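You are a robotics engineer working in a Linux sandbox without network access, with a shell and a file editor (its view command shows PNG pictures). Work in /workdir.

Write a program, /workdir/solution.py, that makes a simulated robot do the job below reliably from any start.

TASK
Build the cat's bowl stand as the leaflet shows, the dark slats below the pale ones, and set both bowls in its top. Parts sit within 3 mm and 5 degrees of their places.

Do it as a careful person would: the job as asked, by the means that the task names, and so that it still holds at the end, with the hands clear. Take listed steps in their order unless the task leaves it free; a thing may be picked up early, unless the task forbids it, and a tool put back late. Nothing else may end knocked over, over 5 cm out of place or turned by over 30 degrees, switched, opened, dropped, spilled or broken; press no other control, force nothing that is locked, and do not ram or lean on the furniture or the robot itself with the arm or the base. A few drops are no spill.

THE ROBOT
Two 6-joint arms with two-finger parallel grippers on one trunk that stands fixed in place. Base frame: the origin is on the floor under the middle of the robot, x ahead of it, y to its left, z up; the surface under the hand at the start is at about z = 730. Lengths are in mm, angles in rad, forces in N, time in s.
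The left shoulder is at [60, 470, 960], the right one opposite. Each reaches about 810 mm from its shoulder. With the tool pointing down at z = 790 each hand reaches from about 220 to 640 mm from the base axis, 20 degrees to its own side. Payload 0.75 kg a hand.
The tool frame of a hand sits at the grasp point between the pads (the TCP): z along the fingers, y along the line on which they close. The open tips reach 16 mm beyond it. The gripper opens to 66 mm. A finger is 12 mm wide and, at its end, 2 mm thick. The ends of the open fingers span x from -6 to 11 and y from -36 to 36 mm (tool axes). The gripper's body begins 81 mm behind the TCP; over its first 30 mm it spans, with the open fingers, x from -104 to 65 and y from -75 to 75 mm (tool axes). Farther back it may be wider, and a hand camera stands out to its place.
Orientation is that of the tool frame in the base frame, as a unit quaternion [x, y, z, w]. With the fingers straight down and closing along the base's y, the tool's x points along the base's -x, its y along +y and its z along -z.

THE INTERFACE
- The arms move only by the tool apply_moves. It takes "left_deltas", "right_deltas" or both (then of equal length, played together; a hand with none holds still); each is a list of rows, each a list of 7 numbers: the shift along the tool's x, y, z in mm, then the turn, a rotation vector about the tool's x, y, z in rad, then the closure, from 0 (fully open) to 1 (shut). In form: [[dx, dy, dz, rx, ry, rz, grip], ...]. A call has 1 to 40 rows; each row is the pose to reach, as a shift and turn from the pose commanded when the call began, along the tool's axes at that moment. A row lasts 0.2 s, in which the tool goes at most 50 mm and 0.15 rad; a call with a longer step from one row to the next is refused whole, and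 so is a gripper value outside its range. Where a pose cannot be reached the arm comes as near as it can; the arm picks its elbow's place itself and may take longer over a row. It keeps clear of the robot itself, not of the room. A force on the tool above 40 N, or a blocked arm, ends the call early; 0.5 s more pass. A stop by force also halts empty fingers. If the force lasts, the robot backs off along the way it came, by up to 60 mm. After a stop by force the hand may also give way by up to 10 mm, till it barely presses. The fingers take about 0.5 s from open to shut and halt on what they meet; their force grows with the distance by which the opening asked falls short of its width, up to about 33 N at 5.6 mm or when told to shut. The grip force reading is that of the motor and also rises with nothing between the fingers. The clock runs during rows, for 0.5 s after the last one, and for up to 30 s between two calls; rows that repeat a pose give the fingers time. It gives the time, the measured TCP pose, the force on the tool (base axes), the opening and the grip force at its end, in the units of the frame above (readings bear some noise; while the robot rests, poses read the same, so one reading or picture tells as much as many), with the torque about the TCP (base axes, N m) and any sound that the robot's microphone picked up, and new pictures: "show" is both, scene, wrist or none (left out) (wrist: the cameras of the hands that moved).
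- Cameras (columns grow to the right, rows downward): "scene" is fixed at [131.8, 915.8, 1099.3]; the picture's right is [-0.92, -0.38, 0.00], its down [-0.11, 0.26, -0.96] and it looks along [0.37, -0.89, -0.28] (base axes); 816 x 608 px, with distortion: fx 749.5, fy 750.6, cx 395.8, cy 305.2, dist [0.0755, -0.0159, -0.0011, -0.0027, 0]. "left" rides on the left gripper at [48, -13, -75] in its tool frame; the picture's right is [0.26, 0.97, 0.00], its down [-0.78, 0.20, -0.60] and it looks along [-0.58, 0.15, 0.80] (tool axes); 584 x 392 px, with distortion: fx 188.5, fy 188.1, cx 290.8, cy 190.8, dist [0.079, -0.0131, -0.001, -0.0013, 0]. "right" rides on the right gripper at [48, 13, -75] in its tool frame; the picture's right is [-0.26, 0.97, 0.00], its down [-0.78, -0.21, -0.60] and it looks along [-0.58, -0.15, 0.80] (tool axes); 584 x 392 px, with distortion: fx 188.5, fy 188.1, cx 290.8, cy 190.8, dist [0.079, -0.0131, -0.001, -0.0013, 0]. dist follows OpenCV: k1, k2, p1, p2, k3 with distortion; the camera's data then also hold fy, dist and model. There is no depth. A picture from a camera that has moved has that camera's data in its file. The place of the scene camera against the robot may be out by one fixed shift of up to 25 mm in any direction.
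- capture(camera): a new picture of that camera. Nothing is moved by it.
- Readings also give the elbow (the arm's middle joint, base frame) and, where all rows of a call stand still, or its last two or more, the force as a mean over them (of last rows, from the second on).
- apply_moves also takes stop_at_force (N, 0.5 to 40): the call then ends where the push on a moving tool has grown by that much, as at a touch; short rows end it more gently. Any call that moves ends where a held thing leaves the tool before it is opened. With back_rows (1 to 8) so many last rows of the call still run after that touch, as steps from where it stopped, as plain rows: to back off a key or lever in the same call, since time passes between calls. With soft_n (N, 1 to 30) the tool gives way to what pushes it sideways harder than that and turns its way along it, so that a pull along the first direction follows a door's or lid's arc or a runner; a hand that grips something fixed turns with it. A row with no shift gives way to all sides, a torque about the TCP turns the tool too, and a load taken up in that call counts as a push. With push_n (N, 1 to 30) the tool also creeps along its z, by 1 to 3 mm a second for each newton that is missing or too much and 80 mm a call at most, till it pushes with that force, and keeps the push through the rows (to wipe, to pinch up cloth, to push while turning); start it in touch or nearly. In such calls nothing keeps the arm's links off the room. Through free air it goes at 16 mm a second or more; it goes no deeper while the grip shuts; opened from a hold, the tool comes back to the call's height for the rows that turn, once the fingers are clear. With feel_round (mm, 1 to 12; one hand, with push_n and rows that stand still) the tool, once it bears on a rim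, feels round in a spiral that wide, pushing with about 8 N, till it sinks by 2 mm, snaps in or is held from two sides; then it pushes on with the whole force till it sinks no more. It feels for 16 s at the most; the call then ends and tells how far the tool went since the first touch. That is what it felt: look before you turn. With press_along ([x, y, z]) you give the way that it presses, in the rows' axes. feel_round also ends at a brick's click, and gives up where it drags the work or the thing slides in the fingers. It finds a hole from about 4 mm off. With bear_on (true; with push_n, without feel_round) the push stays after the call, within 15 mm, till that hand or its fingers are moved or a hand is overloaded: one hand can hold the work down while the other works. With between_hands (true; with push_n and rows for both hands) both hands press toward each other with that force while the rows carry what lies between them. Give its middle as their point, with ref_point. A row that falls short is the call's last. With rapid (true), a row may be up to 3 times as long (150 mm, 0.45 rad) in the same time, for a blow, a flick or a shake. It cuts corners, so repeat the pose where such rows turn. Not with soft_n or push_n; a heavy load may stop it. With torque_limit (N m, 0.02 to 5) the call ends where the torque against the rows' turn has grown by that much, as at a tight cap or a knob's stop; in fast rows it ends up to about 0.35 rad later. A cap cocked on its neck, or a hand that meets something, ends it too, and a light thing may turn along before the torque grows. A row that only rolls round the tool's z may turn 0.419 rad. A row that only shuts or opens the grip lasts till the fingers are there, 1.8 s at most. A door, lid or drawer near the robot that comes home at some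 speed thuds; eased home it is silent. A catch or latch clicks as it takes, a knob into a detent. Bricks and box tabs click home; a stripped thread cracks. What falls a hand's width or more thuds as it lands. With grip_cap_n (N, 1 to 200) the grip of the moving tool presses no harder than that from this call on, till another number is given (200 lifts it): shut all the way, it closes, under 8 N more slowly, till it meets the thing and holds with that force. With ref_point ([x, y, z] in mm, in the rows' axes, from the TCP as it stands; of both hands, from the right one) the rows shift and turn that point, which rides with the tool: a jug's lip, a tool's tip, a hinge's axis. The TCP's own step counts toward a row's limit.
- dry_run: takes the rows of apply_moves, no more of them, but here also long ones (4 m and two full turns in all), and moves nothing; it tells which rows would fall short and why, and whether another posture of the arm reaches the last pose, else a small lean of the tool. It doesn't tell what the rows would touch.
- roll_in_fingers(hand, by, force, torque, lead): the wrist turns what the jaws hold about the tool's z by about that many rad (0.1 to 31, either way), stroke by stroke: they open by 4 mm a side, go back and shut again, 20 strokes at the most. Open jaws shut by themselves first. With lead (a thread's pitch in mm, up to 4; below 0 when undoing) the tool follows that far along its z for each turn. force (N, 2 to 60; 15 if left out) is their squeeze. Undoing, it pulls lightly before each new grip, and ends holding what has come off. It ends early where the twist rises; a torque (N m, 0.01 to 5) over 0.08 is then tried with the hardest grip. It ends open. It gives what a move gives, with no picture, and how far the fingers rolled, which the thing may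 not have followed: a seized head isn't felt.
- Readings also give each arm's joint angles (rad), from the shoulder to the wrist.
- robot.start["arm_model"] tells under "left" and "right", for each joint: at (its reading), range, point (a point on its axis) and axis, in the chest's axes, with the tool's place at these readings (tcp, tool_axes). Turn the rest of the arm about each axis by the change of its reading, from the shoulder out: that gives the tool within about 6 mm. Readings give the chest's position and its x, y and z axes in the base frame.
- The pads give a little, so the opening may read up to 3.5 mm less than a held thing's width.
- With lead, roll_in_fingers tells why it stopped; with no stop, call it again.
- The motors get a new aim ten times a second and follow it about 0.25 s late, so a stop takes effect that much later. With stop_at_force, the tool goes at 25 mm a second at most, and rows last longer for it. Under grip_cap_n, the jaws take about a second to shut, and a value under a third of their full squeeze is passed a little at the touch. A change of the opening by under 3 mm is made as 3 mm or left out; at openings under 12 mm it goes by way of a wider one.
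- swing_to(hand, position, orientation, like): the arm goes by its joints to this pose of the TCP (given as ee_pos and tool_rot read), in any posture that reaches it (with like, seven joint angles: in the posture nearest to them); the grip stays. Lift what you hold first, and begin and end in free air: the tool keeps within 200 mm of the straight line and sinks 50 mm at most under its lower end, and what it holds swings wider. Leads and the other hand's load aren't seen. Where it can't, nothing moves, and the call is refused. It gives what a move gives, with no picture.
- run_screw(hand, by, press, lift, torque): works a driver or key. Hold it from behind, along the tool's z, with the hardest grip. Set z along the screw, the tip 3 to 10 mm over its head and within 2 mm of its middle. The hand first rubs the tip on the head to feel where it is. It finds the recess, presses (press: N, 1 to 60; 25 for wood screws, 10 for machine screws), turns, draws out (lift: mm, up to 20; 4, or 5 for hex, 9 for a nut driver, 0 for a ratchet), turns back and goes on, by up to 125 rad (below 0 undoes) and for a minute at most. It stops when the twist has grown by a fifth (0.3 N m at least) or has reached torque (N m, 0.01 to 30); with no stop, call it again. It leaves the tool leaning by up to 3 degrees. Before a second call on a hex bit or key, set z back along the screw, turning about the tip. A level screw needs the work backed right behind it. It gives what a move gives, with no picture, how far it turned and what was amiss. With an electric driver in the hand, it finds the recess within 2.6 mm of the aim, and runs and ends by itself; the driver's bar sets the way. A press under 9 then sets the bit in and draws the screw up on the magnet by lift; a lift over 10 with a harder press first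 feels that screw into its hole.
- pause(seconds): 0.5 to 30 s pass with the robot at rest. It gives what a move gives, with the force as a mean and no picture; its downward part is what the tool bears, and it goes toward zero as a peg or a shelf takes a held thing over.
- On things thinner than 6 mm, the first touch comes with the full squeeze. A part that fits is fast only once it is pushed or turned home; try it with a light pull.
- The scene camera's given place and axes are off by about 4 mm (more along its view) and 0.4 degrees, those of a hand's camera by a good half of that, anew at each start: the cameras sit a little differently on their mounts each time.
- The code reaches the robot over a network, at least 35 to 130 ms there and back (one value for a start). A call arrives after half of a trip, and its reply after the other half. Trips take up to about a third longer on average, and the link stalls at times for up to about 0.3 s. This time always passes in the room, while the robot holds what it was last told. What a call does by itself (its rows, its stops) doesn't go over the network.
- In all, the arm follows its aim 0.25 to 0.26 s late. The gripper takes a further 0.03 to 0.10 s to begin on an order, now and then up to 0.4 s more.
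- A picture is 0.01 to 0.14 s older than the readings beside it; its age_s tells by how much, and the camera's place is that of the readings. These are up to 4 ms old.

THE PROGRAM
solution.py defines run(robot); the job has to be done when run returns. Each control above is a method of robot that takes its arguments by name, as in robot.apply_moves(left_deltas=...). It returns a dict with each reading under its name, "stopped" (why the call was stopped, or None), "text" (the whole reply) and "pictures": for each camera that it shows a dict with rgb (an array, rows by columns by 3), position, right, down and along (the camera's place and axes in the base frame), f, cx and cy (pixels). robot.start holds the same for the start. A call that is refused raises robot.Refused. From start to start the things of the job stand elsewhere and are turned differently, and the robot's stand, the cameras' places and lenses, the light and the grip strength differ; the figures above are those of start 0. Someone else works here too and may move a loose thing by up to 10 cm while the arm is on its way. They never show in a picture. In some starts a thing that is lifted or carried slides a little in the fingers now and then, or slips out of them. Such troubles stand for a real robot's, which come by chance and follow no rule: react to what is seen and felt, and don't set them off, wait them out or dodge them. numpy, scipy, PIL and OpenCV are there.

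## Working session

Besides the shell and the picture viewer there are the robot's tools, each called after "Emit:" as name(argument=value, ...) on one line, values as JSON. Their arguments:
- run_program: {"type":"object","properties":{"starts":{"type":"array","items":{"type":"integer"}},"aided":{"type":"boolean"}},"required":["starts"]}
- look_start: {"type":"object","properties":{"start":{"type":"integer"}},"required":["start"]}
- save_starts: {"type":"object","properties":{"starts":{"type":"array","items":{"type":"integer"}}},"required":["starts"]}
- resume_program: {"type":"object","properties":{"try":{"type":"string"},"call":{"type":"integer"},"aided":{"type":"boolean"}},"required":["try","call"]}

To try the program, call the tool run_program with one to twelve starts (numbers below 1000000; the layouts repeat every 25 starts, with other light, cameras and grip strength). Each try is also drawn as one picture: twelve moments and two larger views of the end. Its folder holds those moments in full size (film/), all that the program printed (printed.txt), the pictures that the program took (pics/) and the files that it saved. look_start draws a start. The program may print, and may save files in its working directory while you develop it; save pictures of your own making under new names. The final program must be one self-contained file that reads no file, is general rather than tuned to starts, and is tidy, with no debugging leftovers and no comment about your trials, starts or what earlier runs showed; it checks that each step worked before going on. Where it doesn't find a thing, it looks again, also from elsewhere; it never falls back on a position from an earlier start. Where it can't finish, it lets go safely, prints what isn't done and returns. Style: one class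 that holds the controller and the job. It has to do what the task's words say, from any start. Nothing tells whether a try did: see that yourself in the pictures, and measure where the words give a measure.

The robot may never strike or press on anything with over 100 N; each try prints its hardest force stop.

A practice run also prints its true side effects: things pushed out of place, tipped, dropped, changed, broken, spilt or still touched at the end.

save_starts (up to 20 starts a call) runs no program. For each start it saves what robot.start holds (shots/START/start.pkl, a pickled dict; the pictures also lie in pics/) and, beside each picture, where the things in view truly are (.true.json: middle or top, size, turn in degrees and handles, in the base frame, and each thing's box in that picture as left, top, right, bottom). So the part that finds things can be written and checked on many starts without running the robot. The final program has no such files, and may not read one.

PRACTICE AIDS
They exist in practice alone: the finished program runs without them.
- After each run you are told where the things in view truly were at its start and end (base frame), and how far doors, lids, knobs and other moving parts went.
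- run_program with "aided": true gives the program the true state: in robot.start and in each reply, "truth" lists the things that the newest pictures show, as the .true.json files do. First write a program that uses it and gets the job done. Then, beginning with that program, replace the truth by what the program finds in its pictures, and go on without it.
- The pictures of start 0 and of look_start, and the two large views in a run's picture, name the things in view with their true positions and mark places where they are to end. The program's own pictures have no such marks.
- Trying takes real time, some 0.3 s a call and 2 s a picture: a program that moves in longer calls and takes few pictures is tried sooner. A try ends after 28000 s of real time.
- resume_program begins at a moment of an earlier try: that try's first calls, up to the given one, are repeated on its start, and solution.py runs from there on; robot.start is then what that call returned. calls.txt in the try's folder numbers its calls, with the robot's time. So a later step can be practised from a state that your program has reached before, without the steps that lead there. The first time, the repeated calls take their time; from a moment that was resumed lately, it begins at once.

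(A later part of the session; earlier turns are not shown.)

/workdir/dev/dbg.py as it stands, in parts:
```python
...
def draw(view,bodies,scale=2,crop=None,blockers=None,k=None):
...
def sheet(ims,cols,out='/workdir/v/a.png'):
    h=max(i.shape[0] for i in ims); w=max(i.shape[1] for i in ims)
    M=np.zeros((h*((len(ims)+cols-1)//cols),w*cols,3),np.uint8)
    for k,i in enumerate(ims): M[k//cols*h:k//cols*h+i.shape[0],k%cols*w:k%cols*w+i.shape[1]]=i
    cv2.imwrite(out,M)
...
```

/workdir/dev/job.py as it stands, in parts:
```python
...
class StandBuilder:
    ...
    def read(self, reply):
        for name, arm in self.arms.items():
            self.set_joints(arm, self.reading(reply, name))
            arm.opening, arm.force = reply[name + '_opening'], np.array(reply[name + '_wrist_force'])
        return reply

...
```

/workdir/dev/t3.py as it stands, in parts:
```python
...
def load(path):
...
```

View /workdir/start0/pics/000_scene.png

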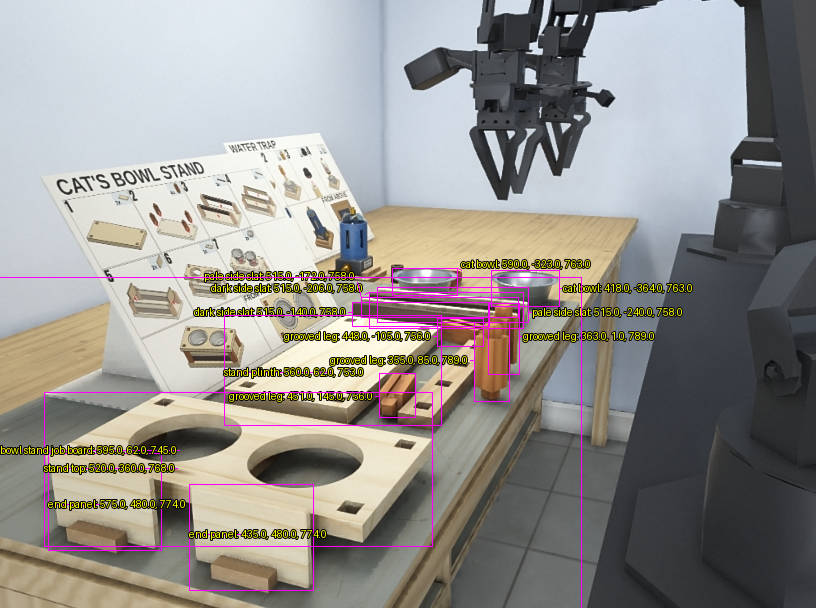

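```bash
cd /workdir; cat dev/t3.py; cat dev/t6.py; python -c "
import sys; sys.path.insert(0,'dev')
from dbg import *
L=pickle.load(open('runs/004_start0/log.pkl','rb'))
for i,e in enumerate(L):
    tag,r=e[0],e[1]
    print(i,tag,list(r.get('pictures',{}) or {}), {k:(np.round(v,2).tolist() if hasattr(v,'shape') and v.size<4 else '') for k,v in (e[2].items() if len(e)>2 else [])}, np.round(r.get('left_ee_pos',0)), np.round(r.get('right_ee_pos',0)))
" | head -70
```

```text
import sys,time; sys.path.insert(0,'dev')
from dbg import *
def body(shape,T): return Record(shape=shape,pose=T,prior=None)
def plate(z,hx=59,hy=139,hs=8.5,R=None,by=72):
    holes=[rectangle(hs,hs,(sx*hx,sy*hy)) for sx in(-1,1) for sy in(-1,1)]
    if R: holes+=[circle(R,(0,s*by)) for s in(-1,1)]
    return board_shape('pale',80,160,z,holes)
def load(path):
    L=pickle.load(open(path,'rb')); V=[]; last=None
    for t,r,k in L:
        if 'left_ee_pos' in r: last=r
        for h,p in (r.get('pictures') or {}).items():
            if h=='scene': v=make_view(p,camera_pose(p))
            else:
                T=pose(last[h+'_ee_pos'],Rotation.from_quat(last[h+'_tool_rot']).as_matrix()); M=inverse(T)@camera_pose(p)
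                v=make_view(p,T,M); mask_fingers(v,last[h+'_opening'])
                q=np.array(last[h+'_joint angles']); s=-1 if h=='left' else 1
                v.q=np.array([s*q[0],q[1]+.1974,q[3]-.1974,s*q[4],q[5],s*q[6]])
            v.name=h; v.read=v.pose.copy(); v.tag=t; V.append(v)
    return V
if __name__=='__main__':
    V=load('runs/004_start0/log.pkl')
    B=[body(plate(11.5),pose([560,62,753.5])),body(plate(8,R=52),pose([520,360,768])@spin(EZ,rad(90))),
       body(board_shape('pale',18,115,9,[rectangle(8.5,8.5,(0,y)) for y in(-90,-30,30,90)]),pose([405,62,751]))]
    for y in(-172,-206,-240): B.append(body(board_shape('pale' if y!=-206 else 'dark',130.5,4,16),pose([515,y,758])))
    ims=[]
    for i,v in enumerate(V):
        t=time.time()
        S=spread(6,1) if v.name=='scene' else spread(8,3)
        v.prior=(v.read,S)
        aim(v,B,np.linalg.inv(S)); t1=time.time()
        fit([v],B,[v])
        g=gap(v.pose,v.read)
        print(i,v.name,g[:3],np.degrees(g[3:]),sum(b.support[0] for b in B),round(t1-t,2),round(time.time()-t1,2))
    sheet([draw(V[i],B,1.5,(0,0,584,300)) for i in(7,8,13,20)],2)
    pickle.dump([v.pose for v in V],open('v/poses4.pkl','wb'))
import sys,time; sys.path.insert(0,'dev')
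from ba import *
from scipy.optimize import least_squares
arms = {h: Record(shoulder=np.array([60, s * 470, 960.]), upper=305.94, fore=300., tool=199.8) for h, s in (('left', 1), ('right', -1))}
V=load('runs/004_start0/log.pkl'); PS,P=pickle.load(open('v/poses4.pkl','rb'))
B=build(P)
for v,T in zip(V,PS): v.pose=T; v.prior=(T,spread(4,1.5))
V2=[v for v in load('runs/005_start0/log.pkl') if v.tag=='fcap']
for v in V2: v.prior=(v.pose,spread(4,1.5)); aim(v,B,np.linalg.inv(v.prior[1]))
def load_(arm,q):
    L=link_poses(arm,q); J=jacobian(arm,q)
    out=np.zeros_like(q)
    pts=[(0.8,(L[...,1,:3,3]+L[...,2,:3,3])/2,2),(0.8,(L[...,2,:3,3]+L[...,4,:3,3])/2,3),(0.9,(L[...,4,:3,3]*.6+L[...,6,:3,3]*.4),6)]
    ax=np.swapaxes(J[...,3:,:],-1,-2)
    for m,p,n in pts:
        t=np.sum(np.cross(p[...,None,:]-L[...,:6,:3,3],[0,0,-9.81e-3*m])*ax,-1); t[...,n:]=0; out+=t
    return out
for h in('left','right'):
    S=[v for v in V+V2 if v.name==h]; arm=arms[h]
    C=[fit([v],B,[v],reaches=(4,2)) for v in S]
    Q=np.array([joints_for(arm,v.read)[0] for v in S]); M=S[0].mount
    Tm=np.array([v.pose@v.mount@inverse(M) for v in S])
    W=np.array([np.linalg.cholesky(np.linalg.inv(c+np.linalg.inv(spread(.3,.08)))).T for c in C])
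    G=load_(arm,Q)
    for flex in (1e-6,1):
        sd=np.r_[[.04]*6,[3]*3,[1.5]*3,[.004]*3,flex*np.array([.003,.003,.01,.01])]
        def model(x):
            q=Q+x[:6]; q[:,1:5]+=G[:,1:5]*x[15:19]
            return shifted(tool_pose(arm,q),x[6:9])@nudge(np.eye(4),x[9:15])
        f=lambda x: np.r_[(W@gap(Tm,model(x))[...,None]).ravel(),x/sd]
        r=least_squares(f,np.zeros(19),x_scale=sd); x=r.x; e=gap(Tm,model(x))
        print(h,'chi2/n',(2*r.cost/e.size).round(2),'dq',x[:6]*1e3,'base',x[6:9],'mount',x[9:12],x[12:15]*1e3,'flex',x[15:]*1e3)
        print('   median abs',np.median(np.abs(e[:,:3]),0),np.degrees(np.median(np.abs(e[:,3:]),0)),'max',np.abs(e[:,:3]).max(0))
    print('  given mount - nominal',M[:3,3])
def rq(r,h):
    T=pose(r[h+'_ee_pos'],Rotation.from_quat(r[h+'_tool_rot']).as_matrix()); return joints_for(arms[h],T)[0]
X=[];Y=[];G=[]
for t,r,k in pickle.load(open('runs/005_start0/log.pkl','rb'))+pickle.load(open('runs/004_start0/log.pkl','rb')):
    if t in('fric','swing'):
        h=k['hand'];q=rq(r,h); T=k['T'] if 'T' in k else pose(k['p'],k['R']); qc=joints_for(arms[h],T)[0]
        if q[4]<.5: continue
        Y.append(jacobian(arms[h],q).T@np.r_[np.array(r[h+'_wrist_force'])/1000,r[h+'_moment']]); X.append(q-qc); G.append(load_(arms[h],q))
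X,Y,G=map(np.array,(X,Y,G))
for j in range(6):
    A=np.c_[Y[:,j],G[:,j],np.ones(len(X))]; c=np.linalg.lstsq(A,X[:,j],rcond=None)[0]
    print(j,'lag mrad = tau,grav,1',c*1000,'res',np.std(A@c-X[:,j])*1000,'tau range',np.percentile(Y[:,j],[5,95]),'G',np.percentile(G[:,j],[0,100]))
0 start ['scene', 'right', 'left'] {} [ 336.  107. 1005.] [ 324. -138. 1009.]
1 swing [] {'hand': '', 'p': '', 'R': ''} [ 336.  107. 1005.] [ 330. -349.  994.]
2 cap ['right'] {'hand': ''} 0 0
3 swing [] {'hand': '', 'p': '', 'R': ''} [330. 101. 918.] [ 330. -349.  994.]
4 cap ['left'] {'hand': ''} 0 0
5 swing [] {'hand': '', 'p': '', 'R': ''} [330. 101. 868.] [ 330. -349.  994.]
6 cap ['left'] {'hand': ''} 0 0
7 swing [] {'hand': '', 'p': '', 'R': ''} [396. 143. 873.] [ 330. -349.  994.]
8 cap ['left'] {'hand': ''} 0 0
9 swing [] {'hand': '', 'p': '', 'R': ''} [446. 149. 843.] [ 329. -349.  994.]
10 cap ['left'] {'hand': ''} 0 0
11 swing [] {'hand': '', 'p': '', 'R': ''} [447. 149. 843.] [ 329. -350.  994.]
12 cap ['left'] {'hand': ''} 0 0
13 swing [] {'hand': '', 'p': '', 'R': ''} [494. 202. 822.] [ 329. -350.  994.]
14 cap ['left'] {'hand': ''} 0 0
15 swing [] {'hand': '', 'p': '', 'R': ''} [513. 154. 873.] [ 329. -350.  994.]
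16 cap ['left'] {'hand': ''} 0 0
17 swing [] {'hand': '', 'p': '', 'R': ''} [599. 201. 855.] [ 329. -350.  994.]
18 cap ['left'] {'hand': ''} 0 0
19 swing [] {'hand': '', 'p': '', 'R': ''} [450. 300. 907.] [ 329. -350.  994.]
20 cap ['left'] {'hand': ''} 0 0
21 swing [] {'hand': '', 'p': '', 'R': ''} [448. 401. 890.] [ 329. -350.  994.]
22 cap ['left'] {'hand': ''} 0 0
23 swing [] {'hand': '', 'p': '', 'R': ''} [545. 399. 893.] [ 329. -350.  994.]
24 cap ['left'] {'hand': ''} 0 0
25 swing [] {'hand': '', 'p': '', 'R': ''} [498. 448. 887.] [ 329. -350.  994.]
26 cap ['left'] {'hand': ''} 0 0
27 swing [] {'hand': '', 'p': '', 'R': ''} [497. 480. 886.] [ 329. -350.  994.]
28 cap ['left'] {'hand': ''} 0 0
29 swing [] {'hand': '', 'p': '', 'R': ''} [398. 300. 890.] [ 329. -350.  994.]
30 cap ['left'] {'hand': ''} 0 0
31 swing [] {'hand': '', 'p': '', 'R': ''} [331. 349. 994.] [ 329. -350.  994.]
32 cap ['left'] {'hand': ''} 0 0
33 swing [] {'hand': '', 'p': '', 'R': ''} [331. 349. 994.] [ 394. -331.  896.]
34 cap ['right'] {'hand': ''} 0 0
35 swing [] {'hand': '', 'p': '', 'R': ''} [331. 349. 994.] [ 446. -202.  873.]
36 cap ['right'] {'hand': ''} 0 0
37 swing [] {'hand': '', 'p': '', 'R': ''} [331. 349. 994.] [ 496. -251.  854.]
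38 cap ['right'] {'hand': ''} 0 0
39 swing [] {'hand': '', 'p': '', 'R': ''} [330. 350. 994.] [ 447. -114.  842.]
40 cap ['right'] {'hand': ''} 0 0
41 swing [] {'hand': '', 'p': '', 'R': ''} [330. 350. 994.] [ 448. -114.  842.]
42 cap ['right'] {'hand': ''} 0 0
43 swing [] {'hand': '', 'p': '', 'R': ''} [330. 350. 994.] [344. -33. 866.]
44 cap ['right'] {'hand': ''} 0 0
45 swing [] {'hand': '', 'p': '', 'R': ''} [330. 350. 994.] [498. -78. 855.]
46 cap ['right'] {'hand': ''} 0 0
47 swing [] {'hand': '', 'p': '', 'R': ''} [330. 350. 994.] [615. -81. 858.]
48 cap ['right'] {'hand': ''} 0 0
49 swing [] {'hand': '', 'p': '', 'R': ''} [330. 350. 994.] [ 548. -322.  861.]
50 cap ['right'] {'hand': ''} 0 0
```

```bash
cd /workdir; python -c "
import sys; sys.path.insert(0,'dev')
from t3 import *
V=load('runs/004_start0/log.pkl')
for i,v in enumerate(V): print(i,v.name,v.read[:3,3].round(),v.read[:3,2].round(2),v.read[:3,0].round(2))
sheet([draw(V[i],[],1) for i in (3,4,12,15,19,20)],3)
"
```

```text
0 scene [ 132.  916. 1099.] [ 0.37 -0.89 -0.28] [-0.92 -0.38  0.  ]
1 right [ 324. -138. 1009.] [-0.01 -0.01 -1.  ] [-1.   -0.    0.01]
2 left [ 336.  107. 1005.] [-0.01  0.01 -1.  ] [-1.    0.    0.01]
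3 right [ 330. -349.  994.] [-0.02 -0.01 -1.  ] [-1.    0.    0.02]
4 left [330. 101. 918.] [-0.    0.01 -1.  ] [-1.  0.  0.]
5 left [330. 101. 868.] [-0.    0.01 -1.  ] [-1.  0.  0.]
6 left [396. 143. 873.] [-0.02  0.01 -1.  ] [-0.87  0.49  0.02]
7 left [446. 149. 843.] [-0.01  0.01 -1.  ] [-1.    0.01  0.01]
8 left [447. 149. 843.] [-0.02  0.01 -1.  ] [-0.01  1.    0.01]
9 left [494. 202. 822.] [-0.02  0.01 -1.  ] [-1.    0.01  0.02]
10 left [513. 154. 873.] [ 0.1  -0.06 -0.99] [-0.86  0.5  -0.12]
11 left [599. 201. 855.] [ 0.49  0.01 -0.87] [-0.87  0.   -0.49]
12 left [450. 300. 907.] [-0.02  0.02 -1.  ] [-1.   -0.    0.02]
13 left [448. 401. 890.] [-0.03  0.   -1.  ] [-1.   -0.01  0.03]
14 left [545. 399. 893.] [-0.02 -0.   -1.  ] [-1.   -0.    0.02]
15 left [498. 448. 887.] [-0.03  0.   -1.  ] [-0.01 -1.   -0.  ]
16 left [497. 480. 886.] [-0.03 -0.   -1.  ] [ 0.  1. -0.]
17 left [398. 300. 890.] [-0.03  0.01 -1.  ] [-0.    1.    0.01]
18 left [331. 349. 994.] [-0.02  0.01 -1.  ] [-1.    0.    0.02]
19 right [ 394. -331.  896.] [-0.02 -0.01 -1.  ] [-1.    0.    0.02]
20 right [ 446. -202.  873.] [-0.02 -0.01 -1.  ] [-1.   -0.    0.02]
21 right [ 496. -251.  854.] [-0.02 -0.01 -1.  ] [-0.   -1.    0.01]
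22 right [ 447. -114.  842.] [-0.01 -0.01 -1.  ] [-1.   -0.    0.01]
23 right [ 448. -114.  842.] [-0.01 -0.01 -1.  ] [-0.35 -0.94  0.01]
24 right [344. -33. 866.] [-0.03 -0.04 -1.  ] [-0.49 -0.87  0.05]
25 right [498. -78. 855.] [ 0.41 -0.01 -0.91] [-0.91  0.   -0.41]
26 right [615. -81. 858.] [ 0.69 -0.02 -0.73] [-0.73 -0.01 -0.69]
27 right [ 548. -322.  861.] [-0.03 -0.01 -1.  ] [-1.   -0.    0.03]
```

View /workdir/v/a.png

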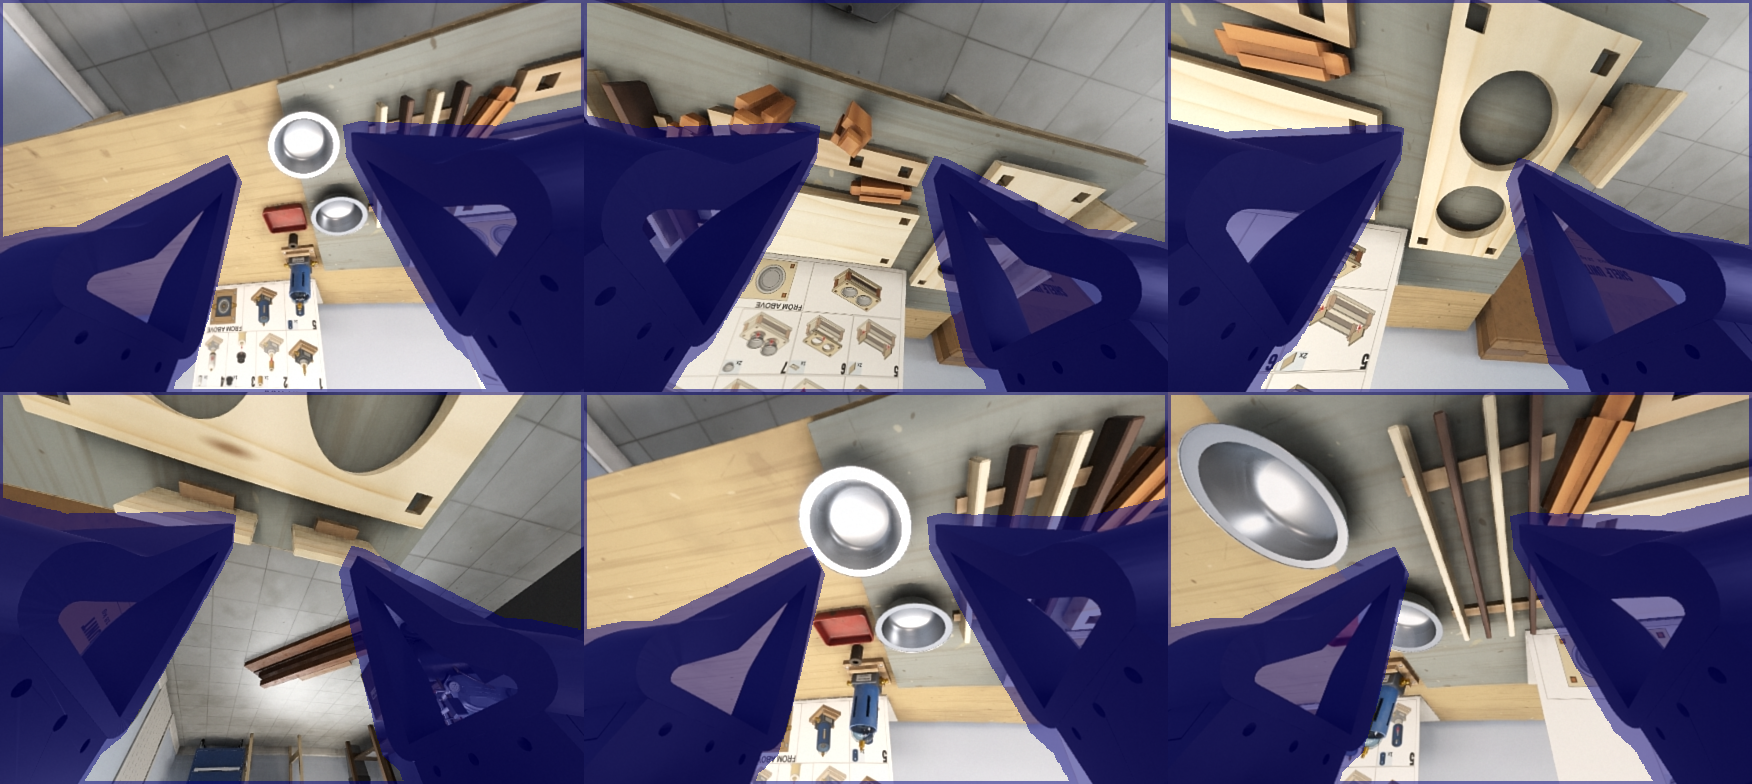

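```bash
cd /workdir; python - <<'E'
import pickle,numpy as np,json
np.set_printoptions(precision=3,suppress=True,linewidth=200)
st=pickle.load(open('shots/0/start.pkl','rb'))
m=st['arm_model']['left']
for k,v in m.items(): print(k,np.array(v).round(3).tolist())
print(st.keys())
print(np.array(st['arm_model']['right']['range']).round(2).tolist(), np.array(st['arm_model']['right']['axis']).round(2).tolist())
for s in range(25):
    st=pickle.load(open(f'shots/{s}/start.pkl','rb')); p=st['pictures']['scene']
    print(s,np.round(p['position']),np.round(p['along'],2),np.round(st['chest position']),np.round(st['left_ee_pos']),np.round(st['right_ee_pos']))
E
```

```text
at [0.921, 0.354, 0.0, 1.27, 0.002, 1.536, 0.915]
range [[-3.054, 3.054], [-1.815, 1.222], [0.0, 0.0], [0.035, 3.107], [-3.054, 3.054], [-1.833, 2.199], [-3.054, 3.054]]
point [[60.0, 470.0, -48.1], [60.0, 470.0, 0.0], [60.0, 470.0, 0.0], [156.8, 342.8, 260.8], [277.6, 183.8, 250.2], [338.1, 104.3, 244.9], [336.8, 105.7, 140.2]]
axis [[0.0, 0.0, -1.0], [0.796, 0.605, 0.0], [0.0, 0.0, 0.0], [0.796, 0.605, 0.0], [-0.604, 0.795, 0.053], [0.796, 0.605, -0.002], [0.012, -0.013, 1.0]]Traceback (most recent call last):
  File "<stdin>", line 5, in <module>
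numpy._core._exceptions._UFuncOutputCastingError: Cannot cast ufunc 'multiply' output from dtype('float64') to dtype('bool') with casting rule 'same_kind'
```

```bash
cd /workdir; python - <<'E'
import pickle,numpy as np,json
np.set_printoptions(precision=3,suppress=True,linewidth=200)
st=pickle.load(open('shots/0/start.pkl','rb'))
print(st['arm_model']['left'].keys(), st.keys())
print(st['arm_model']['right']['range'], st['arm_model']['right']['axis'])
for s in range(25):
    st=pickle.load(open(f'shots/{s}/start.pkl','rb')); p=st['pictures']['scene']
    print(s,np.round(p['position']),np.round(st['chest position']),np.round(st['left_ee_pos']),np.round(st['right_ee_pos']))
E
```

```text
dict_keys(['at', 'range', 'point', 'axis', 'slides', 'tcp', 'tool_axes']) dict_keys(['stopped', 'text', 'time', 'left_ee_pos', 'left_tool_rot', 'left_wrist_force', 'left_moment', 'left_opening', 'left_grip_force', 'left_joint angles', 'left_elbow', 'right_ee_pos', 'right_tool_rot', 'right_wrist_force', 'right_moment', 'right_opening', 'right_grip_force', 'right_joint angles', 'right_elbow', 'chest position', 'chest axes', 'pictures', 'arm_model'])
[[-3.05433, 3.05433], [-1.81514, 1.22173], [0.0, 0.0], [0.03491, 3.10669], [-3.05433, 3.05433], [-1.8326, 2.19911], [-3.05433, 3.05433]] [[0.0, 0.0, 1.0], [-0.7818, 0.6235, 0.0], [0.0, 0.0, 0.0], [-0.7818, 0.6235, 0.0], [0.6206, 0.7782, -0.0965], [-0.7817, 0.6237, 0.0021], [-0.0116, -0.0112, -0.9999]]
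0 [ 132.  916. 1099.] [ -0.   0. 960.] [ 336.  107. 1005.] [ 324. -138. 1009.]
1 [ -53. 1206. 1219.] [  0.  -0. 960.] [ 275.   88. 1062.] [ 376. -180. 1008.]
2 [ 230. -844. 1204.] [ -0.   0. 960.] [ 325.  138. 1003.] [ 277.  -81. 1061.]
3 [ -37. 1209. 1149.] [ -0.   0. 960.] [ 339.   96. 1030.] [ 325. -137. 1001.]
4 [  81. -849. 1243.] [  0.  -0. 960.] [ 278.   78. 1068.] [ 400. -248. 1018.]
5 [ 159. -854. 1106.] [  0.  -0. 960.] [ 311.  169. 1063.] [ 278.  -76. 1048.]
6 [ 183.  949. 1157.] [ -0.  -0. 960.] [ 316.  159. 1054.] [340. -92. 998.]
7 [ 248.  937. 1142.] [  0.   0. 960.] [ 312.  167. 1088.] [ 319. -151. 1041.]
8 [  51. -786. 1227.] [  0.   0. 960.] [ 325.  139. 1056.] [ 277.  -79. 1047.]
9 [ -82. 1298. 1304.] [ -0.  -0. 960.] [395. 265. 984.] [ 282.  -57. 1042.]
10 [  94. -811. 1162.] [  0.   0. 960.] [432. 312. 993.] [ 278.  -78. 1066.]
11 [  27. -802. 1172.] [ -0.  -0. 960.] [368. 196. 987.] [344. -76. 998.]
12 [  144. -1091.  1081.] [  0.   0. 960.] [ 415.  352. 1012.] [ 370. -654.  951.]
13 [  34.  816. 1269.] [ -0.  -0. 960.] [ 330.  124. 1023.] [ 370. -192. 1008.]
14 [  89.  979. 1292.] [ -0.   0. 960.] [ 353.  223. 1057.] [352. -20. 958.]
15 [  54.  902. 1068.] [  0.  -0. 960.] [ 329.  130. 1050.] [ 317. -157. 1054.]
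16 [   81. -1139.  1443.] [ -0.  -0. 960.] [ 332.  119. 1004.] [ 308. -171. 1065.]
17 [  24. -832. 1249.] [ -0.  -0. 960.] [ 267.  113. 1070.] [ 265. -115. 1066.]
18 [  29. -751. 1269.] [  0.  -0. 960.] [ 322.  147. 1066.] [ 310. -170. 1076.]
19 [ 190. -837. 1188.] [  0.   0. 960.] [ 326.  134. 1027.] [ 318. -152. 1019.]
20 [ -74. -999. 1331.] [  0.  -0. 960.] [367. 198. 998.] [ 325. -715.  993.]
21 [  40.  856. 1223.] [ -0.   0. 960.] [ 316.  158. 1033.] [ 278.  -76. 1056.]
22 [ -25.  985. 1089.] [  0.   0. 960.] [444. 281. 992.] [348. -55. 958.]
23 [-122. 1121. 1409.] [ -0.  -0. 960.] [ 337.  248. 1064.] [342. -86. 985.]
24 [ 171.  914. 1217.] [  0.   0. 960.] [ 295.  194. 1089.] [ 277.  -79. 1061.]
```

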